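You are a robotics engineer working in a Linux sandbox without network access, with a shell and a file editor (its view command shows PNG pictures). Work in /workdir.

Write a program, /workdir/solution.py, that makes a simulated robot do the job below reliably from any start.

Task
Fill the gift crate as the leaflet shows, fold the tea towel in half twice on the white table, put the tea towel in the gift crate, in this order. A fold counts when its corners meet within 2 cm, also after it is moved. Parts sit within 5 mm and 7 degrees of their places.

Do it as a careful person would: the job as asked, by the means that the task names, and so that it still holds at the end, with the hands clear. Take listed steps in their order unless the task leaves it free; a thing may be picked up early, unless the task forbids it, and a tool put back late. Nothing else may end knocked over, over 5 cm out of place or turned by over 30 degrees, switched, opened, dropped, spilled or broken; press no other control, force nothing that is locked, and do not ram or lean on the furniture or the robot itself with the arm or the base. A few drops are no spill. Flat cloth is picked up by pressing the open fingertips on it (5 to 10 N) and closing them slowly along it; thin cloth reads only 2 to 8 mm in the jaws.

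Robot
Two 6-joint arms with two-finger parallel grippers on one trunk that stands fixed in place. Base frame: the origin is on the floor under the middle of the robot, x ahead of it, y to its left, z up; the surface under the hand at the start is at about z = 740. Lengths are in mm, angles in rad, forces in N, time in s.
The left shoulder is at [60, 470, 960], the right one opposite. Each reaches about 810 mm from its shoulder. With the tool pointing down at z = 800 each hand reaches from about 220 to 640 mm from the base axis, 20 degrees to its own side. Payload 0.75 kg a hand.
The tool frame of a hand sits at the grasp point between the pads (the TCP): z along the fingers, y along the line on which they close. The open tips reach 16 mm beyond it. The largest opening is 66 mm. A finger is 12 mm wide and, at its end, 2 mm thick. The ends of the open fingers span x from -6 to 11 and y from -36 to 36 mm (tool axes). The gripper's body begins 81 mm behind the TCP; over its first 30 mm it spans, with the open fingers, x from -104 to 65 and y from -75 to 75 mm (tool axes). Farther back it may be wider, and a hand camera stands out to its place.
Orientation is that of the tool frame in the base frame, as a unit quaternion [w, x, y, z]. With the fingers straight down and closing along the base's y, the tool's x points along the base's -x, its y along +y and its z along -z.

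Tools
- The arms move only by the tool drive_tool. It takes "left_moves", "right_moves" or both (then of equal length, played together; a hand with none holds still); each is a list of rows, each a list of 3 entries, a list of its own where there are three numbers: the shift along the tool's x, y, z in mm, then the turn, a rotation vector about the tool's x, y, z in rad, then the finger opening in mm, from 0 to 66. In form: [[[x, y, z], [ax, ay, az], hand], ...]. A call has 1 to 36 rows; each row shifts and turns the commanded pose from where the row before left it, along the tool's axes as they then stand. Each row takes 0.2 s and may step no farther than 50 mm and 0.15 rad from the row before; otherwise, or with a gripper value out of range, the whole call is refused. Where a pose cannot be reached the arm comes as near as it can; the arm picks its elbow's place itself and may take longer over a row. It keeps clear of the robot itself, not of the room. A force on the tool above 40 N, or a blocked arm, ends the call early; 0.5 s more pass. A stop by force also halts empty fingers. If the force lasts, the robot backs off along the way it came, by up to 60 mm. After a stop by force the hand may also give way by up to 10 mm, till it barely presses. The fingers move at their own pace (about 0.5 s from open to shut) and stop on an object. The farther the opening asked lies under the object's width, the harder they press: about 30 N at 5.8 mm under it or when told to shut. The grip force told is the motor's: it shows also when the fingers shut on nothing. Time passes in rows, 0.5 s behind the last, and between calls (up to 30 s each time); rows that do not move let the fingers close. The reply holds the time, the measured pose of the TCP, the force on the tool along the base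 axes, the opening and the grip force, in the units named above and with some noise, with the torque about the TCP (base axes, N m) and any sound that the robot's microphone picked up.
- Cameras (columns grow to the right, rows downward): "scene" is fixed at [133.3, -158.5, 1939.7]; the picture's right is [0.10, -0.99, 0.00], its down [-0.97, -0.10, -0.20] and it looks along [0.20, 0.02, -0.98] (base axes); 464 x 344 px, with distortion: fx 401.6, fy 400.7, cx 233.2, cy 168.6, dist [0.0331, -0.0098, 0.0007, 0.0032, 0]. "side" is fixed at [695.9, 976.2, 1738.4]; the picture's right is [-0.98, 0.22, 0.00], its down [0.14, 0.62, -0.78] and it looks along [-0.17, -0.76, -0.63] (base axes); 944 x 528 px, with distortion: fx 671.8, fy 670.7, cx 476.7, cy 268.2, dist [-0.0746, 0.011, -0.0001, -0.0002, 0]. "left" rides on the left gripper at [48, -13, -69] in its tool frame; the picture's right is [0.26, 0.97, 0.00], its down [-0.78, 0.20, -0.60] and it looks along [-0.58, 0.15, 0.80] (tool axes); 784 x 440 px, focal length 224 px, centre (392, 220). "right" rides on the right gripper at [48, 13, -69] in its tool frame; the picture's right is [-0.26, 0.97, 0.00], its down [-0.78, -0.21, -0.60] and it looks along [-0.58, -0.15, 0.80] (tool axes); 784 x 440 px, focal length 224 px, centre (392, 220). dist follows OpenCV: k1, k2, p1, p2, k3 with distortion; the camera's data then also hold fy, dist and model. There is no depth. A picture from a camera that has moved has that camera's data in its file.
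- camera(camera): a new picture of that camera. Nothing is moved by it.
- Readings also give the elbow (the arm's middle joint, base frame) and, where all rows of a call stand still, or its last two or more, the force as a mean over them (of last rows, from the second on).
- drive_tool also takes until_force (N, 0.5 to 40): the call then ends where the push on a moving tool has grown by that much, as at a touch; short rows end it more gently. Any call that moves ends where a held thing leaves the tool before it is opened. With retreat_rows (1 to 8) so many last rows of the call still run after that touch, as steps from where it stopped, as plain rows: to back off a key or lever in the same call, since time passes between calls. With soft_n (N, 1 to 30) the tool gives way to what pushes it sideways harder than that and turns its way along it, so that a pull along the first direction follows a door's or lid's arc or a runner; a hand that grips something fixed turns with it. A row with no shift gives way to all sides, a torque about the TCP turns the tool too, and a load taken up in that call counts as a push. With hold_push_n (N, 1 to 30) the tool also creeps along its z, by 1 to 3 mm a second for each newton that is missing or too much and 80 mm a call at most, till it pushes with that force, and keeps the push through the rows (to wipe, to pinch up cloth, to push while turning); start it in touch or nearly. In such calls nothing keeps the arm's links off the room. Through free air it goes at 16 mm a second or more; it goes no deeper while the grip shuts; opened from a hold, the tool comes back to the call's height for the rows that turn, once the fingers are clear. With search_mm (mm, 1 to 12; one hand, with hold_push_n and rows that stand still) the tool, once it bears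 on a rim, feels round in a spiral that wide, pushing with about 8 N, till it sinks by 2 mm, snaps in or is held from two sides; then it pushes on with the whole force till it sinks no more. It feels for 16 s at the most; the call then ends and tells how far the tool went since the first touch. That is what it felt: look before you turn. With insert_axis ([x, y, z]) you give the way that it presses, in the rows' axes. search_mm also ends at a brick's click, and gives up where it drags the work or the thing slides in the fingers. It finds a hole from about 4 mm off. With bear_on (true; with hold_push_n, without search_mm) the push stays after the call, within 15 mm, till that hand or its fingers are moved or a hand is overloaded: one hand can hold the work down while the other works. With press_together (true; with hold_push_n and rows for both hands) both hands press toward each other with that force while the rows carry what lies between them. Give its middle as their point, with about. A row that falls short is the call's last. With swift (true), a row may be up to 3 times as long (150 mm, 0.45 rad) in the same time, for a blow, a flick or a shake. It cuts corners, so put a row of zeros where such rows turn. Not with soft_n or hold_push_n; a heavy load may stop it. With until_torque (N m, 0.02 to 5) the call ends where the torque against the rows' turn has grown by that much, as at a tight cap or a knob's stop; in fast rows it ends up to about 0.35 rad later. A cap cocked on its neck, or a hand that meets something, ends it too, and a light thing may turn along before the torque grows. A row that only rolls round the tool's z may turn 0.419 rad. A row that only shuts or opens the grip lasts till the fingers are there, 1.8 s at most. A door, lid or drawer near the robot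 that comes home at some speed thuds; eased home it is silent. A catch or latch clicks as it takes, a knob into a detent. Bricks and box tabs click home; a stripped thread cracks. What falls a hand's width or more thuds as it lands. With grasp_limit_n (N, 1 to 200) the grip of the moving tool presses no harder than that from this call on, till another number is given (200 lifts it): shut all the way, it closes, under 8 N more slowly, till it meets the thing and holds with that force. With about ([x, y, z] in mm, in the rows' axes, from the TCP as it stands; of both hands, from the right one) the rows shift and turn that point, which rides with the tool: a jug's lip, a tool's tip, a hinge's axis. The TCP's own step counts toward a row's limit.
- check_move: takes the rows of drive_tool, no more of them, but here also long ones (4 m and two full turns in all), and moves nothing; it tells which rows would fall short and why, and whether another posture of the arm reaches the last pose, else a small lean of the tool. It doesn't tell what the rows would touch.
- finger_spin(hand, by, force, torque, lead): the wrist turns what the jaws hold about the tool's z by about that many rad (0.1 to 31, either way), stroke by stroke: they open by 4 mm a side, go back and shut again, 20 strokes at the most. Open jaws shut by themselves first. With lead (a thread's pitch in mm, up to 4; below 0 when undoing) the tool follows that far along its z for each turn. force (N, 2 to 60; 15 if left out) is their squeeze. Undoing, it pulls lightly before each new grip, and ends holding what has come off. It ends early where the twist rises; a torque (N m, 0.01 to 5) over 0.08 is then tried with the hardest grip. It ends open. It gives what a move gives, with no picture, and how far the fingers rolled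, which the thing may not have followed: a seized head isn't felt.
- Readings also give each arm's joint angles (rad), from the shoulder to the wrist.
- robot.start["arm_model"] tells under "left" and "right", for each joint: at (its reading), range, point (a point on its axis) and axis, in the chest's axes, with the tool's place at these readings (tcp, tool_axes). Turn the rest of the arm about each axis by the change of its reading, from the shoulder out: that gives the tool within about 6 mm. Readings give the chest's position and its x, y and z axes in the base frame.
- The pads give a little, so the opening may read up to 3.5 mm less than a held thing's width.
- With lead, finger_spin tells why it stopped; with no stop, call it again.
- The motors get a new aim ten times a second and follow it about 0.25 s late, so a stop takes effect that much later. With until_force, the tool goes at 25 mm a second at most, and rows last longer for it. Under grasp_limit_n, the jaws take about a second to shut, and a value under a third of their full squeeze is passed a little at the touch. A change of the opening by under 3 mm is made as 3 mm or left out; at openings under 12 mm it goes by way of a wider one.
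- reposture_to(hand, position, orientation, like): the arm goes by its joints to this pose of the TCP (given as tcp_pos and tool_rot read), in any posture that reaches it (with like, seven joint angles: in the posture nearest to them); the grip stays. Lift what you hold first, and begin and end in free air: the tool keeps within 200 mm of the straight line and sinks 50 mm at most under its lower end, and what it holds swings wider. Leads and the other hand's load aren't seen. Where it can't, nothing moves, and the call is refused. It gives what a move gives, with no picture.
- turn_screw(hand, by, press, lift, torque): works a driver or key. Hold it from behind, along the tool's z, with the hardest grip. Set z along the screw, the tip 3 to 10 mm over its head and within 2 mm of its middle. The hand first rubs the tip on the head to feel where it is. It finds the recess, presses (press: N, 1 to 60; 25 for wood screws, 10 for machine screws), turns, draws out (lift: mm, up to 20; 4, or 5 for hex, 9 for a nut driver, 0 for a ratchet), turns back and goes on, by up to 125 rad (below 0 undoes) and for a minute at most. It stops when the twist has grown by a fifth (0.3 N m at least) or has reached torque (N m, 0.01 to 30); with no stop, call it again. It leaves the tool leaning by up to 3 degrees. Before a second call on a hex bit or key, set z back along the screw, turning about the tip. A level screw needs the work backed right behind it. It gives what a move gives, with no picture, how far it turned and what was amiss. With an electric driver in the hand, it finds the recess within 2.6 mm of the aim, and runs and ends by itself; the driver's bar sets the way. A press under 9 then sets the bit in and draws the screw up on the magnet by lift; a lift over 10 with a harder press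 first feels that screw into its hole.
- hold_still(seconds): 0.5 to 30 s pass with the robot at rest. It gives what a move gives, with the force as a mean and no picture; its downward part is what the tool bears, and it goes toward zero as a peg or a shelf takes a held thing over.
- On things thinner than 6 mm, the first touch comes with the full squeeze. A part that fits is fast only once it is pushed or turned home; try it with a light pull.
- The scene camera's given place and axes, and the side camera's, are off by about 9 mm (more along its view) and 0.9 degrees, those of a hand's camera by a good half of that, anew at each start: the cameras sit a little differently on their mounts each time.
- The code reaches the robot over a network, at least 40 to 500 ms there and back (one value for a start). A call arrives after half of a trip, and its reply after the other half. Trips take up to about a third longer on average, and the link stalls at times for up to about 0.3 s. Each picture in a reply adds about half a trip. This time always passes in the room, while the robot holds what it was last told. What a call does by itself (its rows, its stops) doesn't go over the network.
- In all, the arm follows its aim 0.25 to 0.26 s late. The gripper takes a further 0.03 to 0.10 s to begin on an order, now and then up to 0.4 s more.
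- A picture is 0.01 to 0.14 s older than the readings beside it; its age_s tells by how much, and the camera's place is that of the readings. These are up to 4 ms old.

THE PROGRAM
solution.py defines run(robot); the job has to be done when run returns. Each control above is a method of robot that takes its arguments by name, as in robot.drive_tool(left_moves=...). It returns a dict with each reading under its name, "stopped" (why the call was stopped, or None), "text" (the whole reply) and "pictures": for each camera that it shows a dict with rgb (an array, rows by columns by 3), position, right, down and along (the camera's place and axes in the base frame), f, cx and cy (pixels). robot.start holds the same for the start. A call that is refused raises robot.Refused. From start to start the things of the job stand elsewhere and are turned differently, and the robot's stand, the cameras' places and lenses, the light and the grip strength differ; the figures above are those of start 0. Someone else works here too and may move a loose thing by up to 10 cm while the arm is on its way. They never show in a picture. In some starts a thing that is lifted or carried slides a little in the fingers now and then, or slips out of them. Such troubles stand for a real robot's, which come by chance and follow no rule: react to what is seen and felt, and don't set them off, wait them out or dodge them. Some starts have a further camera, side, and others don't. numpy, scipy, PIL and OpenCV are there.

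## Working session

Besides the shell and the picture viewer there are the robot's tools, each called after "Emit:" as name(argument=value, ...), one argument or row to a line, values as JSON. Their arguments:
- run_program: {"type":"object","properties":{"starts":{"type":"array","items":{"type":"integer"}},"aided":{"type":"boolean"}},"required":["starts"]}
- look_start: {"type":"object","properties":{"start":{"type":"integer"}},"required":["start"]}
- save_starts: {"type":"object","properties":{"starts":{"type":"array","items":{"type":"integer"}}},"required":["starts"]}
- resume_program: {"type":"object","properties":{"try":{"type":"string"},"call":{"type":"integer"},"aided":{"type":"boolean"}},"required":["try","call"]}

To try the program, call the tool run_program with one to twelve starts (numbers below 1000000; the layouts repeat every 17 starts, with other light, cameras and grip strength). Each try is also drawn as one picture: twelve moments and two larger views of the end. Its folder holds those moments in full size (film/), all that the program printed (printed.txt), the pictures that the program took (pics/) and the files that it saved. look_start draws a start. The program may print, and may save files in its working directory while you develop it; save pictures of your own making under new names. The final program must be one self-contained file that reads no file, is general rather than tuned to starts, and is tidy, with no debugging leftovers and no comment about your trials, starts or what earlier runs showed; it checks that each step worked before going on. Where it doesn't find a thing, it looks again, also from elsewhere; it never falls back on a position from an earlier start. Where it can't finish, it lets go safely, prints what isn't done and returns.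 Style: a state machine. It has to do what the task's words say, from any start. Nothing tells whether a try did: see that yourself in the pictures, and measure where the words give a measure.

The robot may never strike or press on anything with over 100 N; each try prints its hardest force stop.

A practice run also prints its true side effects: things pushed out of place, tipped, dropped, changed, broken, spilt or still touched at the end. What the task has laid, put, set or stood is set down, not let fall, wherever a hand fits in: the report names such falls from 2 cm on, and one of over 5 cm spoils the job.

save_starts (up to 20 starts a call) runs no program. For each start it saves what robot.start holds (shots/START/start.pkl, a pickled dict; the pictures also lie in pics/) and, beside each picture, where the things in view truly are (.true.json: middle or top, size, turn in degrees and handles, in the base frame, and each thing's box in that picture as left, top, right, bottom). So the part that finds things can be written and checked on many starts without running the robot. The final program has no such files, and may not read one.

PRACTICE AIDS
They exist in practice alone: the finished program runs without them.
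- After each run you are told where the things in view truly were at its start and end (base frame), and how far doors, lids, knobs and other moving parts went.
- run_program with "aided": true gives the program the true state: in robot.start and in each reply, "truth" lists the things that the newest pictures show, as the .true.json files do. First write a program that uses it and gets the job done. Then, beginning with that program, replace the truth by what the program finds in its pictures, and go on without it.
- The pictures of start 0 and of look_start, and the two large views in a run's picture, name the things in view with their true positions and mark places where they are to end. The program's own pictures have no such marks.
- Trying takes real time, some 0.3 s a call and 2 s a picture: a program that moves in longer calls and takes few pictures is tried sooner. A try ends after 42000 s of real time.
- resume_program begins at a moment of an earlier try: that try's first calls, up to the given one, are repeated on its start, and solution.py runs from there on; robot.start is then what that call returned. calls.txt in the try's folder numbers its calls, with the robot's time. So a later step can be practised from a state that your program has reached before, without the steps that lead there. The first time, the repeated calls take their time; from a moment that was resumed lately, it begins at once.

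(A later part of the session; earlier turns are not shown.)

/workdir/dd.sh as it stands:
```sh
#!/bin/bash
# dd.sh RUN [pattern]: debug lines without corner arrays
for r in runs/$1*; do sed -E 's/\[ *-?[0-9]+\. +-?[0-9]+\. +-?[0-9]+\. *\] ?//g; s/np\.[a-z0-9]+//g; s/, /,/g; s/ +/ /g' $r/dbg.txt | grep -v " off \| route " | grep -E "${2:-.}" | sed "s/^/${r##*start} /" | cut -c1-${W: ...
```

```bash
cd /workdir; W=200 ./dd.sh 065_ 'CHECK2|REJECT|ACCEPTED|GIVE UP|NOT SEATED|STOWED' | head -220
```

```text
433 [617 1089s] CHECK2 0.1 4 2.9 6 true (1,10,1) (4,6,3) (5,-5,4) (-1,2,7) L2 (-4,4,2) L3 (-7,14,3) L4 (0,9,6) max 15
433 [645 1137s] STOWED L2 (1,-5,3) L3 (3,9,4) L4 (0,9,7) max 14
433 [645 1137s] == CHECK_STOWED
433 [649 1143s] CHECK2 0.08 1 1.0 4 true (-3,11,7) (-5,16,10) (-6,2,11) (-3,2,14) L2 (1,-5,3) L3 (3,9,4) L4 (0,9,7) max 14
433 [649 1143s] ACCEPTED L2 (1,-5,3) L3 (3,9,4) L4 (0,9,7) max 14 [array([ 1. ,-0.3, 0. , 0. , 0. ]),array([ -2.1, -1. , -0.5,-57. , 0. ]),array([-0.9, 1.6,-0.5,21. , 0. ]),array([ -1.3, 1.9, -0.5,-28
435 [548 596s] GIVE UP in step FIND_PART it is nowhere to be seen
435 [1199 1306s] CHECK2 0.14 3 1.8 5 true (0,10,1) (-2,12,2) (-5,-5,4) (-5,1,9) L2 (2,-2,1) L3 (3,15,3) L4 (4,9,8) max 17
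435 [1226 1340s] STOWED L2 (5,-2,19) L3 (9,9,6) L4 (5,14,9) max 19
435 [1226 1340s] == CHECK_STOWED
435 [1230 1345s] CHECK2 0.18 29 34.2 9 true (-12,-11,8) (-17,-11,27) (-18,-23,14) (-12,-26,17) L2 (5,-2,19) L3 (9,9,6) L4 (5,14,9) max 19
435 [1230 1345s] REJECT the corners do not meet L2 (5,-2,19) L3 (9,9,6) L4 (5,14,9) max 19
435 [1230 1345s] TROUBLE CHECK_STOWED the corners do not meet [('check_stowed',3395),('check_stowed',3179),('check_stack',3108)]
435 [1514 1779s] REJECT the upper corner is folded back left (0,-7,13) right (-2,-10,6)
435 [1749 2144s] CHECK2 0.09 0 0.3 4 true (-3,1,3) (-6,0,4) (2,0,6) (-6,1,10) L2 (3,1,1) L3 (-5,1,3) L4 (3,0,7) max 9
435 [1776 2178s] STOWED L2 (4,-3,0) L3 (-2,3,3) L4 (-4,6,5) max 13
435 [1776 2178s] == CHECK_STOWED
435 [1780 2183s] CHECK2 0.66 30 8.6 0 true (-6,35,7) (-11,37,7) (-3,33,10) (0,31,12) L2 (4,-3,0) L3 (-2,3,3) L4 (-4,6,5) max 13
435 [1780 2183s] REJECT the corners do not meet L2 (4,-3,0) L3 (-2,3,3) L4 (-4,6,5) max 13
435 [1780 2183s] TROUBLE CHECK_STOWED the corners do not meet [('check_stowed',3395),('check_stowed',3179),('check_stack',3108)]
435 [1783 2183s] GIVE UP in step CHECK_STOWED the corners do not meet
437 [529 773s] CHECK2 0.12 2 1.9 5 true (-5,17,1) (-8,19,2) (-1,0,1) (-2,3,5) L2 (4,-1,1) L3 (-6,16,0) L4 (-4,14,4) max 19
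437 [556 814s] STOWED L2 (5,-4,2) L3 (-4,11,3) L4 (-8,13,5) max 21
437 [556 814s] == CHECK_STOWED
437 [560 819s] CHECK2 0.23 3 7.1 8 true (-9,15,7) (-13,20,9) (-6,4,10) (-2,2,12) L2 (5,-4,2) L3 (-4,11,3) L4 (-8,13,5) max 21
437 [560 819s] REJECT the corners do not meet L2 (5,-4,2) L3 (-4,11,3) L4 (-8,13,5) max 21
437 [560 819s] TROUBLE CHECK_STOWED the corners do not meet [('check_stowed',3395),('check_stowed',3179),('check_stack',3108)]
437 [862 1351s] CHECK2 0.12 5 6.2 7 true (-12,19,1) (-11,19,2) (-2,-2,1) (-3,1,11) L2 (-1,0,1) L3 (-11,21,0) L4 (-10,18,10) max 23
437 [889 1395s] STOWED L2 (0,0,2) L3 (-11,22,0) L4 (-14,23,9) max 28
437 [889 1395s] == CHECK_STOWED
437 [893 1401s] CHECK2 0.13 5 9.6 9 true (-15,24,7) (-15,24,9) (-6,1,7) (-3,0,16) L2 (0,0,2) L3 (-11,22,0) L4 (-14,23,9) max 28
437 [893 1401s] REJECT the corners do not meet L2 (0,0,2) L3 (-11,22,0) L4 (-14,23,9) max 28
437 [893 1401s] TROUBLE CHECK_STOWED the corners do not meet [('check_stowed',3395),('check_stowed',3179),('check_stack',3108)]
437 [1161 1868s] CHECK2 0.11 12 6.5 11 true (-8,13,1) (-10,18,10) (3,-5,1) (-3,3,10) L2 (3,-5,9) L3 (-14,16,0) L4 (-7,9,9) max 28
437 [1188 1907s] STOWED L2 (2,-8,9) L3 (-10,15,0) L4 (-13,12,9) max 27
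437 [1188 1907s] == CHECK_STOWED
437 [1192 1912s] CHECK2 0.1 14 12.8 14 true (-15,13,7) (-17,21,16) (-6,-3,7) (-3,0,16) L2 (2,-8,9) L3 (-10,15,0) L4 (-13,12,9) max 27
437 [1192 1912s] REJECT the corners do not meet L2 (2,-8,9) L3 (-10,15,0) L4 (-13,12,9) max 27
437 [1192 1912s] TROUBLE CHECK_STOWED the corners do not meet [('check_stowed',3395),('check_stowed',3179),('check_stack',3108)]
437 [1195 1912s] GIVE UP in step CHECK_STOWED the corners do not meet
438 [482 669s] CHECK2 0.12 2 -0.1 3 true (2,5,1) (0,4,3) (3,0,4) (-1,0,14) L2 (2,1,2) L3 (-1,5,3) L4 (3,5,13) max 14
438 [510 710s] STOWED L2 (4,-1,1) L3 (5,0,4) L4 (4,2,11) max 11
438 [510 710s] == CHECK_STOWED
438 [514 715s] CHECK2 0.08 2 0.2 3 true (1,3,7) (-3,5,8) (-4,4,11) (-3,2,18) L2 (4,-1,1) L3 (5,0,4) L4 (4,2,11) max 11
438 [514 715s] ACCEPTED L2 (4,-1,1) L3 (5,0,4) L4 (4,2,11) max 11 [array([-0.6, 0.1, 0. , 0. , 0. ]),array([ 1.1,-1.2,-0.5,44. , 0. ]),array([ 0.7, -0.1, -0.5,-88. , 0. ]),array([ 2.3, 0.9,-0.5,83. , 
438 [514 715s] TROUBLE CHECK_STOWED again [('check_stowed',3399)]
438 [766 1134s] CHECK2 0.22 8 7.8 4 true (-13,3,5) (-12,6,10) (-1,1,13) (0,1,18) L2 (-1,-4,5) L3 (-13,0,8) L4 (-14,0,13) max 19
438 [766 1134s] REJECT the corners do not meet L2 (-1,-4,5) L3 (-13,0,8) L4 (-14,0,13) max 19
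438 [1014 1558s] CHECK2 0.12 12 8.7 3 true (-3,-5,2) (-3,-11,4) (-1,-1,9) (-2,2,18) L2 (0,6,2) L3 (-1,-4,7) L4 (0,-7,16) max 19
438 [1014 1558s] REJECT the corners do not meet L2 (0,6,2) L3 (-1,-4,7) L4 (0,-7,16) max 19
438 [1017 1558s] GIVE UP in step CHECK_SECOND the corners do not meet
439 [456 619s] CHECK2 0.13 2 1.5 5 true (-1,-2,1) (-6,0,4) (3,-2,4) (-4,1,9) L2 (5,-2,3) L3 (-4,-1,3) L4 (3,-3,8) max 9
439 [482 655s] STOWED L2 (5,-2,3) L3 (-1,-3,5) L4 (-1,-2,8) max 8
439 [482 655s] == CHECK_STOWED
439 [486 660s] CHECK2 0.12 3 3.3 6 true (-5,1,7) (-10,3,10) (-4,4,12) (-4,3,15) L2 (5,-2,3) L3 (-1,-3,5) L4 (-1,-2,8) max 8
439 [486 660s] ACCEPTED L2 (5,-2,3) L3 (-1,-3,5) L4 (-1,-2,8) max 8 [array([0.8,0. ,0. ,0. ,0. ]),array([ 0. , -0.8, -0.5,-59. , 0. ]),array([-0.5, 0.2,-0.5,79. , 0. ]),array([ 2. , 2.2, -0.5,-31. , 0
439 [486 660s] TROUBLE CHECK_STOWED again [('check_stowed',3399)]
439 [744 1087s] CHECK2 0.21 5 1.9 3 true (0,-7,1) (-1,-6,2) (-2,-3,9) (-1,0,19) L2 (1,-1,1) L3 (2,-4,8) L4 (1,-7,18) max 19
439 [744 1087s] REJECT the corners do not meet L2 (1,-1,1) L3 (2,-4,8) L4 (1,-7,18) max 19
439 [1197 1776s] REJECT the fingers do not hold two flat layers left (3,0,3) right (80,-24,6)
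439 [1200 1776s] GIVE UP in step CLAMP_CORNERS the fingers do not hold two flat layers
440 [530 737s] CHECK2 0.09 4 -0.0 6 true (1,-4,1) (5,-3,3) (1,0,3) (-3,2,10) L2 (-4,-1,2) L3 (0,-4,2) L4 (4,-6,9) max 11
440 [541 763s] CHECK2 0.15 3 0.8 8 true (3,0,1) (7,2,3) (3,4,3) (0,5,11) L2 (2,-3,2) L3 (4,1,2) L4 (5,4,10) max 11
440 [568 799s] STOWED L2 (0,-6,1) L3 (1,-5,3) L4 (0,-9,8) max 12
440 [568 799s] == CHECK_STOWED
440 [572 803s] CHECK2 0.11 7 6.2 4 true (-8,6,7) (-2,6,8) (-3,7,10) (1,6,15) L2 (0,-6,1) L3 (1,-5,3) L4 (0,-9,8) max 12
440 [572 803s] ACCEPTED L2 (0,-6,1) L3 (1,-5,3) L4 (0,-9,8) max 12 [array([-1.2, 0.2, 0. , 0. , 0. ]),array([ 2.1, 1.3, -0.5,-26. , 0. ]),array([-0.8, 0.3,-0.5,-7. , 0. ]),array([ 3.1,-2.8,-0.5,-4. , 
440 [572 803s] TROUBLE CHECK_STOWED again [('check_stowed',3399)]
440 [921 1371s] CHECK2 0.16 5 1.5 7 true (7,-4,1) (7,-2,4) (0,3,4) (-1,2,16) L2 (0,-2,3) L3 (8,-6,3) L4 (9,-5,15) max 18
440 [932 1397s] CHECK2 0.09 26 31.5 8 true (-22,-3,1) (-22,-1,4) (-31,3,4) (-31,2,16) L2 (2,0,3) L3 (5,9,3) L4 (4,9,15) max 17
440 [932 1397s] REJECT the corners do not meet L2 (2,0,3) L3 (5,9,3) L4 (4,9,15) max 17
440 [1147 1732s] CHECK2 0.16 8 5.6 5 true (4,-9,1) (3,-8,6) (-2,-5,9) (-1,0,17) L2 (1,-1,5) L3 (6,-4,8) L4 (6,-9,16) max 19
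440 [1158 1757s] CHECK2 0.25 5 4.7 5 true (6,-4,1) (5,-2,6) (0,2,9) (3,6,18) L2 (2,1,5) L3 (5,6,8) L4 (9,4,17) max 19
440 [1158 1757s] REJECT the corners do not meet L2 (2,1,5) L3 (5,6,8) L4 (9,4,17) max 19
440 [1161 1757s] GIVE UP in step CHECK_SECOND the corners do not meet
441 [397 559s] GIVE UP in step HAND_OVER it is not where it was
441 [652 1023s] CHECK2 0.1 5 1.9 8 true (10,-5,1) (10,0,3) (12,-5,6) (4,-1,11) L2 (0,-5,2) L3 (-2,-1,5) L4 (6,-4,10) max 12
441 [679 1066s] STOWED L2 (2,-5,2) L3 (10,-2,3) L4 (7,-3,10) max 12
441 [679 1066s] == CHECK_STOWED
441 [683 1071s] CHECK2 0.12 4 2.9 6 true (12,-2,7) (10,3,9) (2,0,10) (5,1,17) L2 (2,-5,2) L3 (10,-2,3) L4 (7,-3,10) max 12
441 [683 1071s] ACCEPTED L2 (2,-5,2) L3 (10,-2,3) L4 (7,-3,10) max 12 [array([-0.2, 0. , 0. , 0. , 0. ]),array([ -2. , 0.2, -0.5,-78. , 0. ]),array([-1.5, 1.2,-0.5,13. , 0. ]),array([ -1. , 4.1, -0.5,
441 [683 1071s] TROUBLE CHECK_STOWED again [('check_stowed',3399)]
441 [1192 1988s] CHECK2 0.2 21 32.7 17 true (-9,-15,1) (-11,-10,6) (0,-32,4) (0,-33,11) L2 (3,-4,5) L3 (-11,16,3) L4 (-11,17,10) max 25
441 [1192 1988s] REJECT the corners do not meet L2 (3,-4,5) L3 (-11,16,3) L4 (-11,17,10) max 25
441 [1195 1988s] GIVE UP in step CHECK_SECOND the corners do not meet
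442 [431 627s] REJECT the fingers do not hold two flat layers left (1,-6,1) right (-20,5,-6)
442 [698 1080s] CHECK2 0.15 3 13.2 14 true (-20,31,2) (-21,34,7) (1,-1,1) (-1,5,9) L2 (1,-3,5) L3 (-23,31,-1) L4 (-21,25,7) max 42
442 [698 1080s] REJECT the corners do not meet L2 (1,-3,5) L3 (-23,31,-1) L4 (-21,25,7) max 42
442 [1014 1590s] GIVE UP in step TAKE_EDGE the fingers do not catch it
444 [747 1204s] CHECK2 0.13 10 4.8 8 true (2,-4,3) (0,-1,4) (8,-8,6) (-2,-2,13) L2 (2,-3,1) L3 (-6,3,3) L4 (4,-2,10) max 13
444 [774 1245s] STOWED L2 (4,-4,2) L3 (1,-1,7) L4 (0,-3,15) max 15
444 [774 1245s] == CHECK_STOWED
444 [778 1250s] CHECK2 0.16 2 0.9 4 true (-4,-1,8) (-8,4,10) (-5,0,15) (-4,2,23) L2 (4,-4,2) L3 (1,-1,7) L4 (0,-3,15) max 15
444 [778 1250s] ACCEPTED L2 (4,-4,2) L3 (1,-1,7) L4 (0,-3,15) max 15 [array([-1.4,-0. , 0. , 0. , 0. ]),array([ 0.3, 0.1, -0.5,-31. , 0. ]),array([-1.2, 1. ,-0.5,30. , 0. ]),array([ 0.3,-0.1,-0.5,-5. 
445 [105 136s] NOT SEATED
445 [545 764s] CHECK2 0.09 1 0.8 3 true (4,12,2) (1,16,7) (4,-2,3) (0,1,7) L2 (3,-4,5) L3 (-2,13,1) L4 (3,11,5) max 18
445 [556 790s] CHECK2 0.09 1 1.4 3 true (5,12,3) (2,16,6) (6,-1,3) (1,1,7) L2 (4,3,3) L3 (-13,-2,0) L4 (-11,3,4) max 17
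445 [584 830s] STOWED L2 (3,2,9) L3 (-15,-6,4) L4 (-12,-10,10) max 20
445 [584 830s] == CHECK_STOWED
445 [588 836s] CHECK2 0.16 6 9.8 12 true (-10,12,9) (-12,15,18) (-4,-3,13) (0,0,19) L2 (3,2,9) L3 (-15,-6,4) L4 (-12,-10,10) max 20
445 [588 836s] REJECT the corners do not meet L2 (3,2,9) L3 (-15,-6,4) L4 (-12,-10,10) max 20
445 [588 836s] TROUBLE CHECK_STOWED the corners do not meet [('check_stowed',3395),('check_stowed',3179),('check_stack',3108)]
445 [794 1197s] CHECK2 0.13 2 3.2 6 true (-4,15,4) (-5,17,8) (3,0,3) (0,1,8) L2 (1,-2,4) L3 (-7,14,-1) L4 (-4,13,4) max 18
445 [805 1224s] CHECK2 0.12 3 5.1 7 true (-4,15,3) (-4,17,9) (3,0,3) (2,1,8) L2 (2,0,6) L3 (-15,-7,0) L4 (-14,-6,5) max 19
445 [832 1264s] STOWED L2 (-2,-3,7) L3 (-15,-18,-2) L4 (-15,-20,2) max 25
445 [832 1264s] == CHECK_STOWED
445 [836 1269s] CHECK2 0.19 15 11.0 16 true (-13,20,9) (-11,17,16) (1,1,7) (3,0,11) L2 (-2,-3,7) L3 (-15,-18,-2) L4 (-15,-20,2) max 25
445 [836 1269s] REJECT the corners do not meet L2 (-2,-3,7) L3 (-15,-18,-2) L4 (-15,-20,2) max 25
445 [836 1269s] TROUBLE CHECK_STOWED the corners do not meet [('check_stowed',3395),('check_stowed',3179),('check_stack',3108)]
445 [1134 1766s] CHECK2 0.08 8 3.9 8 true (8,-6,5) (7,-4,7) (2,1,7) (1,2,11) L2 (1,-2,2) L3 (7,-6,2) L4 (8,-7,6) max 12
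445 [1145 1793s] CHECK2 0.11 10 3.9 7 true (9,-5,5) (8,-4,7) (1,1,7) (1,3,13) L2 (1,1,2) L3 (6,8,2) L4 (8,8,8) max 13
445 [1172 1831s] STOWED L2 (7,-9,-2) L3 (7,-8,1) L4 (3,-11,0) max 11
445 [1172 1831s] == CHECK_STOWED
445 [1176 1836s] CHECK2 0.11 11 10.5 4 true (-12,-2,16) (-3,5,14) (-4,5,17) (-1,1,16) L2 (7,-9,-2) L3 (7,-8,1) L4 (3,-11,0) max 11
445 [1176 1836s] REJECT the corners do not meet L2 (7,-9,-2) L3 (7,-8,1) L4 (3,-11,0) max 11
445 [1176 1836s] TROUBLE CHECK_STOWED the corners do not meet [('check_stowed',3395),('check_stowed',3179),('check_stack',3108)]
445 [1179 1836s] GIVE UP in step CHECK_STOWED the corners do not meet
447 [580 819s] CHECK2 0.1 4 -1.4 8 true (3,0,1) (2,5,3) (8,-2,11) (0,0,16) L2 (2,-5,2) L3 (-5,2,10) L4 (3,1,15) max 15
447 [591 844s] CHECK2 0.14 3 1.6 7 true (0,3,1) (-2,8,3) (5,0,9) (0,1,13) L2 (5,1,2) L3 (-4,-5,8) L4 (-2,0,12) max 12
447 [618 881s] STOWED L2 (7,0,3) L3 (-3,2,9) L4 (0,0,14) max 14
447 [618 881s] == CHECK_STOWED
447 [622 885s] CHECK2 0.15 2 3.1 1 true (1,3,7) (1,10,10) (-2,0,16) (1,3,21) L2 (7,0,3) L3 (-3,2,9) L4 (0,0,14) max 14
447 [622 885s] ACCEPTED L2 (7,0,3) L3 (-3,2,9) L4 (0,0,14) max 14 [array([-1. ,-0.5, 0. , 0. , 0. ]),array([ -2.3, 0.3, -0.5,-16. , 0. ]),array([ 1.6, 1.2,-0.5,68. , 0. ]),array([ -1. , -2.3, -0.5,-53
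447 [622 885s] TROUBLE CHECK_STOWED again [('check_stowed',3399)]
447 [1068 1557s] CHECK2 0.17 24 32.7 12 true (-34,4,1) (-32,1,6) (-16,-13,6) (-31,3,20) L2 (-2,3,5) L3 (-19,16,5) L4 (-3,1,19) max 26
447 [1068 1557s] REJECT the corners do not meet L2 (-2,3,5) L3 (-19,16,5) L4 (-3,1,19) max 26
447 [1071 1557s] GIVE UP in step CHECK_SECOND the corners do not meet
449 [762 1167s] CHECK2 0.09 11 3.9 7 true (1,-8,2) (0,-5,4) (5,-4,9) (-6,1,8) L2 (2,-3,2) L3 (-3,-5,7) L4 (8,-8,6) max 12
449 [773 1193s] CHECK2 0.1 7 2.7 3 true (2,1,3) (-1,4,5) (5,5,8) (-2,5,9) L2 (3,2,2) L3 (3,-4,5) L4 (5,3,6) max 8
449 [800 1231s] STOWED L2 (-5,-3,3) L3 (-3,-13,4) L4 (-13,-17,3) max 21
449 [800 1231s] == CHECK_STOWED
449 [804 1235s] CHECK2 0.09 18 15.1 9 true (-18,18,10) (-14,13,13) (-4,16,14) (0,6,13) L2 (-5,-3,3) L3 (-3,-13,4) L4 (-13,-17,3) max 21
449 [804 1235s] REJECT the corners do not meet L2 (-5,-3,3) L3 (-3,-13,4) L4 (-13,-17,3) max 21
449 [804 1235s] TROUBLE CHECK_STOWED the corners do not meet [('check_stowed',3395),('check_stowed',3179),('check_stack',3108)]
449 [1140 1765s] CHECK2 0.14 4 1.5 5 true (3,-3,4) (4,-2,7) (-2,-2,11) (-5,4,13) L2 (-1,-1,3) L3 (5,0,7) L4 (8,-6,9) max 13
449 [1151 1790s] CHECK2 0.16 4 0.8 3 true (5,2,4) (5,4,7) (0,3,11) (-2,8,12) L2 (1,-1,3) L3 (2,4,7) L4 (7,5,8) max 11
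449 [1178 1829s] STOWED L2 (-4,-6,-1) L3 (-17,-1,1) L4 (-15,-5,5) max 17
449 [1178 1829s] == CHECK_STOWED
449 [1182 1833s] CHECK2 0.16 2 4.6 3 true (-6,22,10) (0,18,9) (-4,5,11) (0,7,15) L2 (-4,-6,-1) L3 (-17,-1,1) L4 (-15,-5,5) max 17
449 [1182 1833s] ACCEPTED L2 (-4,-6,-1) L3 (-17,-1,1) L4 (-15,-5,5) max 17 [array([-2.1, 0.2, 0. , 0. , 0. ]),array([-1.9,-0.3,-0.5,58. , 0. ]),array([ 0.9,-0.4,-0.5,72. , 0. ]),array([ 0.6, 0.3, -0.5
```

```bash
cd /workdir; grep -v STOP runs/065_start435/dbg.txt | head -150 | cut -c1-220
```

```text
[0 0s] == SURVEY
[4 5s] places [-3.1 -6.1] [ -3.1 -10.4] [ -1.2 -11.1] [ -1.  -12.5] [-1.6 -8.9] [-1.2 -4.3] [-0.2 -4.6] [211. 445.] [640.6   55.64] [421.25  88.73 740.  ]
[6 7s]   search None 0.71 [ 410.07 -385.43  746.38]
[6 7s]   crate 177 [0.71, 0.45, 0.46, 0.47] [-4.9  0.6  6.4 -0.1  0.3 -0.9]
[8 10s]   acquire right 0.9 107 0.9 [ 1.1 14.2 -1.6  1.3  0.2 -1.6]
[8 10s]   crate 107 [0.9, 0.45, 0.58, 0.44] [ 1.1 14.2 -1.6  1.3  0.2 -1.6]
[10 12s]   crate 102 [0.85, 0.51, 0.45, 0.46] [ 1.2 -2.3 -0.3 -0.2 -0.2 -0.1]
[12 14s]   crate 79 [0.88, 0.58, 0.55, 0.5] [ 1.4 -0.8  1.   0.  -0.2  0.1]
[14 17s]   crate 103 [0.89, 0.4, 0.44, 0.65] [-1.3  1.1  0.8  0.1  0.1  0. ]
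[16 19s]   crate 69 [0.77, 0.37, 0.36, 0.49] [ 0.7  1.5  0.1  0.  -0.  -0.1]
[19 23s]   acquire left 0.71 75 0.72 [10.  -4.3 -1.6 -0.7 -2.2 -1.1]
[19 23s]   rec left wood 7 39 0.7 [ 7.4 -4.  -3.   1.9  0.9 -0.6]
[21 26s]   rec left wood 2 70 0.61 [-2.2 -3.1 -6.7  1.4 -1.3 -0.1]
[21 26s]   rec left wood 7 67 0.7 [-2.  -1.6  3.7 -0.3  0.2  0.4]
[21 26s]   rec left wood 4 13 0.92 [-0.6  1.9  3.8  0.9 -1.1 -0.7]
[23 28s]   rec left wood 12 165 0.52 [ 0.5 -2.8  0.2  0.4  0.1  0.3]
[23 28s]   rec left red 2 34 0.82 [ 0.5 -2.   0.4  0.2 -0.2 -0. ]
[23 28s]   rec left yellow 2 16 0.79 [ 1.  -0.4  0.8 -0.  -0.   0.2]
[23 28s]   rec left green 2 26 0.94 [ 0.4 -2.3 -1.7  0.3  0.1 -0.1]
[23 28s]   rec left wood 4 43 0.53 [-3.4  3.5  4.9  1.  -0.5 -1. ]
[25 30s]   rec left wood 12 19 0.65 [ 0.5  0.7 -0.7  0.2 -0.3 -0.1]
[25 30s] places [-1.4 -0.6] [-1.9 -4.3] [-0.8 -4.6] [-0.8 -5.6] [-0.9 -3.1] [0.3 0.7] [1.4 0.4] [211. 451.] [641.62  61.39] [423.71  95.12 740.  ]
[25 30s] == NEXT_PART
[25 30s] site [251.   0. 740.] 253.54 -236.59
[25 30s] == PICK
[25 30s] pick divider left [67.  0. 23.]/35/w6
[27 33s]   sight divider 52 0.7 [-1.5 -0.3 -2.1  1.3  0.8 -0.1] err [-2.9 -0.9 -2.1 -0.6  1.5  0. ]
[29 34s]   sight divider 45 0.78 [ 1.2 -2.7  2.6 -2.6 -1.6 -0. ] err [-1.7 -3.7  0.5 -0.7  1.5  0. ]
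[30 36s]    off [ 1.8 -0.3 -0.3 -0.1 -0.1  0.1]
[32 36s]   sight divider 62 0.57 [ 0.1  1.  -0.8  0.3  0.3  0. ] err [-1.6 -2.8 -0.3 -0.6  1.1  0. ]
[33 38s]    off [-2.  -1.1 -0.2 -0.1  0.3  0.2]
[35 39s]   closed 4.7 [ 2.  -0.3 -0.1 -0.2 -0.4 -0.2]
[36 41s] TROUBLE PICK stopped in row 4 (left hand): the held thing left the tool; the commanded pose is now the measured one [('pick', 1837), ('take', 1826), ('move', 847)]
[39 41s] == RESCUE_PART
[44 48s]   follow [-1.2  1.2  3.   0.2  0.2 -0. ]
[44 48s] == FIND_PART
[46 50s]   lead left 0.69 [439. 291. 741.] [-0.01  0.04  1.  ]
[51 55s]   confirm 0 [0.79 0.62] 0 [440.57 293.6  769.68] [0.   0.06 1.  ] [ 1.6  2.6  2.7 -0.6  3.3  0. ]
[51 55s] found divider 0.29 [ 1.6  1.1  0.  -0.6  0.   0. ]
[51 55s] == PICK
[51 55s] pick divider left [67.  0. 23.]/35/w6
[53 58s]   sight divider 52 0.71 [-4.  -1.4 -1.9  1.3  0.8  0.7] err [-2.4 -0.4 -1.9  0.1  1.5  0. ]
[55 60s]   sight divider 46 0.77 [ 1.3 -2.6  2.6 -2.6 -1.5  0. ] err [-1.1 -3.1  0.7  0.1  1.5  0. ]
[56 61s]    off [ 0.2 -3.6  4.8 -0.4 -0.2 -0.4]
[58 62s]   sight divider 62 0.59 [ 0.1  0.8 -0.7  0.3  0.3  0. ] err [-1.1 -2.3 -0.1  0.2  1.1  0. ]
[59 63s]    off [ 0.4  1.  -0.2 -0.3 -0.3 -0. ]
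[60 64s]   closed 4.7 [ 0.5  0.4 -0.8 -0.3 -0.2 -0.1]
[62 66s]   load left divider 4.7 30 0.74 [ 0.6 -1.4 -1.4  2.9  1.8  1.2] err [-4.7 -1.   3.3  0.   2.5  1. ] [4.3 1.5 3.3]
[62 66s] == CARRY
[62 66s] == HAND_OVER
[62 66s] hand over [-1.  0. 27.]/15/w6 3.41 [360. -50. 880.] 1.57 3.14
[62 66s]   route left [407, 281, 103, 11, 13, 17]
[64 73s]   load left divider 4.7 33 0.94 [-0.9  0.   1.2 -0.7 -2.8 -0.8] err [-3.5  1.   2.5 -0.1  4.1  5. ] [6.5 0.9 2.5]
[66 76s]   sight divider 79 0.68 [ 3.3 -0.3 -0.4  0.2  0.   0.2] err [-0.2  0.7  3.1  0.1  4.3  5. ]
[67 77s]    off [ 4.3  0.9 -0.1  0.4  0.  -0.3]
[69 78s]   sight divider 90 0.65 [0.8 0.1 2.7 0.2 0.3 0. ] err [ 0.6 -0.2  6.7  0.2  4.6  5. ]
[70 79s]    off [-0.9 -0.8 -0.9 -0.1  0.1  0.3]
[71 80s]   closed 4.9 [-0.9 -0.9 -1.8 -0.1  0.1  0.3]
[73 82s] == PLACE
[73 82s] place divider 1.23
[76 90s]   crate left 123 0.62 [ 1.2  3.1  2.3 -0.1  0.1  0.1]
[77 90s]   crate right 43 0.84 [ 0.5 -2.1  1.4  0.   0.   0. ]
[77 90s]   load left divider 4.7 50 0.83 [-8.3 -0.1  6.3  0.5  2.7  0.6] err [-1.8 -4.   0.2 -1.2  2.4  2. ] [ 0.7 -0.1  0.2]
[77 90s]   load right divider 4.7 32 0.9 [ 0.1 -0.   0.   0.7 -0.3 -0.7] err [-1.6 -4.   0.2 -0.4  2.3  2. ] [ 0.8 -0.2  0.2]
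[77 90s]   load left divider 4.7 50 0.83 [-0.   0.1  0.1  0.2  0.2  0.6] err [-1.6 -4.1  0.1 -0.9  2.7  2. ] [ 0.7 -0.3  0.1]
[77 90s]   load left divider 4.7 50 0.83 [-8.3 -0.1  6.3  0.5  2.7  0.6] err [-1.8 -4.   0.2 -1.2  2.4  2. ] [ 0.7 -0.1  0.2]
[77 90s]   load right divider 4.7 32 0.9 [ 0.1 -0.   0.   0.7 -0.3 -0.7] err [-1.6 -4.   0.2 -0.4  2.3  2. ] [ 0.8 -0.2  0.2]
[77 90s]   load left divider 4.7 50 0.83 [-0.   0.1  0.1  0.2  0.2  0.6] err [-1.6 -4.1  0.1 -0.9  2.7  2. ] [ 0.7 -0.3  0.1]
[78 91s]    off [ 3.7  0.3 -1.9 -0.  -0.2 -0.3]
[79 92s]    off [-0.9  0.4 -0.8  0.2  0.3  0.1]
[81 92s]   crate left 133 0.61 [-1.6  1.  -0.1  0.1 -0.1  0.1]
[82 92s]   crate right 42 0.84 [ 0.5 -1.   0.9  0.   0.  -0. ]
[82 92s]   load left divider 4.7 51 0.81 [ 0.6 -0.2 -0.1  0.4  0.1  0.3] err [-1.3 -4.8 -0.  -0.6  1.3  1. ] [-0.1 -0.6 -0. ]
[82 92s]   load right divider 4.7 31 0.71 [ 0.   0.2  0.1  0.6 -0.1 -0.3] err [-1.4 -4.8 -0.1 -0.2  0.8  1. ] [-0.1 -0.5 -0.1]
[82 92s]   load left divider 4.7 51 0.81 [ 0.1 -0.2  0.1  0.2  0.1  0.4] err [-1.1 -4.9 -0.1 -0.5  0.5  1. ] [-0.2 -0.8 -0.1]
[82 92s]   load left divider 4.7 51 0.81 [-7.6 -0.2  6.3  0.4  2.6  0.3] err [-1.4 -4.8  0.1 -0.6  1.4  1. ] [-0.1 -0.5  0.1]
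[82 92s]   load right divider 4.7 31 0.71 [ 0.   0.1  0.1  0.7 -0.1 -0.3] err [-1.4 -4.8  0.  -0.2  0.8  1. ] [-0.1 -0.5  0. ]
[82 92s]   load left divider 4.7 51 0.81 [ 0.1 -0.2  0.1  0.2  0.1  0.4] err [-1.1 -4.9 -0.1 -0.5  0.6  1. ] [-0.2 -0.8 -0.1]
[83 94s]    off [-0.4 -0.8 -0.   0.1 -0.   0.1]
[84 94s]    off [-1.   0.3 -0.9 -0.3  0.2  0.1]
[89 106s]   crate left 99 0.64 [ 4.4  6.5  0.6 -0.   0.2 -0.7]
[90 106s]   crate right 31 0.87 [ 3.   2.7  0.5  0.1  0.  -0.6]
[90 106s]   load left divider 4.7 47 0.87 [4.  0.1 1.2 0.3 0.8 0.6] err [-1.9 -8.5 -0.5 -0.8  0.4  0. ] [-3.9 -0.2 -0.5]
[90 106s]   load right divider 4.7 32 0.66 [ 0.   0.8  0.5  1.7 -0.1  0.1] err [-2.1 -8.6 -0.9 -0.6  1.5  0. ] [-4.   0.1 -0.9]
[90 106s]   load left divider 4.7 45 0.85 [ 0.  -0.  -0.4  0.2  0.   0.1] err [-2.  -8.5 -0.5 -0.6  1.7  0. ] [-3.9 -0.  -0.5]
[90 106s]   load left divider 4.7 49 0.83 [-3.4  0.2  7.6  0.3  3.3  0.5] err [-2.  -8.5 -0.3 -0.8  0.4  0. ] [-3.9  0.  -0.3]
[90 106s]   load right divider 4.7 32 0.66 [-0.   0.6  0.3  1.7 -0.1  0.2] err [-2.1 -8.5 -0.7 -0.6  1.5  0. ] [-3.9  0.1 -0.7]
[90 106s]   load left divider 4.7 45 0.85 [ 0.  -0.  -0.3  0.2  0.1  0.1] err [-2.1 -8.5 -0.4 -0.6  1.7  0. ] [-3.9  0.  -0.4]
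[90 106s]   thread 1 [-1.7 -3.3 22.6 -1.7  0.3 -0.7] [ 3.1  0.6  2.5  0.4 -0.7 -0.6] [2.3 0.9 2.2] [-0.9  0.2 23.   0.   0. ]
[91 108s]   sink 0 0 [-1.3 -0.7 10.2 -0.3  0.3 -0.3] [-5.1 -3.3  1.3]
[92 109s]   sink 0 0 [ 0.7  0.1 -0.8 -0.   0.1  0.1] [0.4 0.5 3.4]
[94 112s] == CHECK_PART
[95 112s]   crate left 92 0.64 [-0.4  1.8 -0.1  0.1  0.   0.3]
[96 112s]   crate right 53 0.84 [1.8 1.3 0.8 0.  0.1 0.1]
[97 116s] verify divider left 37 0.91 [ 0.8  1.6 -4.  -0.1 -0.2  0.1] true [1.  0.4 0.  0.  0. ]
[97 116s] verify divider right 63 0.84 [-0.  -1.1 -5.7 -1.9 -0.2 -0.1] true [1.  0.4 0.  0.  0. ]
[97 116s] == NEXT_PART
[97 116s] == INSPECT_PART
[99 119s]   crate right 107 0.85 [ 0.2  3.2  0.1 -0.   0.1 -0. ]
[101 121s]   crate right 104 0.82 [ 0.2 -1.9 -0.2 -0.1 -0.   0.1]
[101 121s] verify divider right 54 0.86 [ 2.6  0.4 -0.1 -1.   0.3 -0.4] true [1.  0.4 0.  0.  0. ]
[101 121s] verify divider right 55 0.63 [ 1.5  1.  -0.2 -1.8 -0.2  0.1] true [1.  0.4 0.  0.  0. ]
[101 121s] == NEXT_PART
[101 121s] site [251.   0. 740.] 251.58 -228.66
[101 121s] == PICK
[101 121s] pick red jar right [ 0.  0. 36.]/0/w44
[103 123s]   sight red jar 36 0.77 [ 1.6 -1.1  1.1  0.2  0.1 -0. ] err [-0.3 -5.4  1.6 -0.   0.2  0. ]
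[104 124s]    off [ 3.9 -0.6 -2.6  0.2  0.3 -0.1]
[106 125s]   sight red jar 38 0.77 [-0.5  0.4 -0.   0.2 -0.2  0. ] err [-0.8 -5.   1.6 -0.   0.5  0. ]
[107 126s]    off [ 0.6  0.7  1.9 -0.  -0.3 -0.1]
[108 128s]   closed 43.7 [ 0.   0.4  0.1 -0.1 -0.2 -0.1]
[110 129s]   load right red jar 43.7 23 0.7 [-0.5  0.   0.4 -0.5  1.4 -0. ] err [-1.1 -5.6  0.5 -0.   1.2  0. ] [-1.8  0.7  0.5]
[110 129s] == CARRY
[110 129s] == PLACE
[110 129s] place red jar 2.61
[110 129s]   route right [9, 2]
[111 133s] TROUBLE PLACE stopped in row 10 (right hand): the held thing left the tool; the commanded pose is now the measured one [('place', 2046), ('go', 1422), ('move', 847)]
[114 133s] == RESCUE_PART
[119 138s]   follow [-0.8 -0.1  2.4 -0.   0.2  0. ]
[119 138s] == FIND_PART
[121 140s]   lead right 0.75 [ 460. -319.  762.] [ 0.84 -0.54 -0.03]
[126 145s]   confirm 0 [0.73 0.77] 0 [ 480.3  -337.09  764.37] [ 0.84 -0.55  0.03] [ 0.3 -4.1 -4.6 -0.  88.5 90. ]
[126 145s]   confirm 18 [0.75 0.76] 0 [ 479.79 -336.94  765.44] [ 0.83 -0.55  0.02] [-0.2 -3.9 -3.6 -0.  88.7 90. ]
[126 145s]   confirm 36 [0.31 0.21] 0 [ 459.12 -331.01  793.97] [ 0.85 -0.53  0.02] [-20.9   2.   25.   -0.   88.8  90. ]
[126 145s] found red jar 0.25 [ 0.3 -4.1 -0.2 -0.  90.  90. ]
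[126 145s] == PICK
[126 145s] pick red jar right [ 5. -0. 47.]/55/w44
[128 148s]   sight red jar 51 0.32 [-3.9  2.5 -3.  -0.1  0.3  0.8] err [-3.6 -1.5 -3.2 -0.  90.1 90. ]
[128 148s] TROUBLE PICK it is not where it was [('pick', 1837), ('take', 1823), ('close_in', 1802)]
[131 148s] == RESCUE_PART
[136 154s]   follow [-0.8 -0.1  2.3 -0.   0.1  0. ]
[136 154s] == FIND_PART
[138 156s]   lead right 0.73 [ 461. -321.  759.] [ 0.83 -0.55  0.02]
[143 161s]   confirm 0 [0.72 0.76] 1 [ 480.06 -336.95  764.39] [ 0.84 -0.55  0.02] [ 0.1 -4.  -4.6 -0.  88.6 90. ]
[143 161s]   confirm 18 [0.72 0.76] 1 [ 479.59 -336.96  765.2 ] [ 0.84 -0.54  0.02] [-0.4 -4.  -3.8 -0.  89.  90. ]
[143 161s]   confirm 36 [0.4  0.09] 0 [ 465.26 -328.38  788.88] [ 0.76 -0.64 -0.07] [-14.7   4.6  19.9  -0.   93.9  90. ]
[143 161s] found red jar 0.34 [ 0.1 -4.  -0.2 -0.  90.  90. ]
[143 161s] == PICK
[143 161s] pick red jar right [ 4. -0. 38.]/45/w44
[145 164s]   sight red jar 40 0.29 [-4.8  2.6 -3.  -0.  -0.   0.4] err [-4.7 -1.4 -3.2 -0.  90.  90. ]
[145 164s] TROUBLE PICK it is not where it was [('pick', 1837), ('take', 1823), ('close_in', 1802)]
[148 164s] == RESCUE_PART
[153 169s]   follow [-1.   0.1  2.7  0.   0.2  0. ]
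[153 169s] == FIND_PART
[155 172s]   lead right 0.73 [ 459. -322.  762.] [ 0.85 -0.53 -0.02]
[160 176s]   confirm 0 [0.74 0.78] 2 [ 479.99 -337.12  764.38] [ 0.84 -0.55  0.02] [-0.  -4.1 -4.6 -0.  88.9 90. ]
[160 176s]   confirm 18 [0.74 0.78] 2 [ 479.75 -336.84  764.9 ] [ 0.84 -0.55  0.02] [-0.3 -3.8 -4.1 -0.  88.9 90. ]
[160 176s]   confirm 36 [0.42 0.12] 0 [ 465.6  -328.37  788.53] [ 0.76 -0.63 -0.14] [-14.4   4.6  19.5  -0.   97.9  90. ]
[160 176s] found red jar 0.4 [-0.  -4.1 -0.2 -0.  90.  90. ]
[160 176s] == PICK
```

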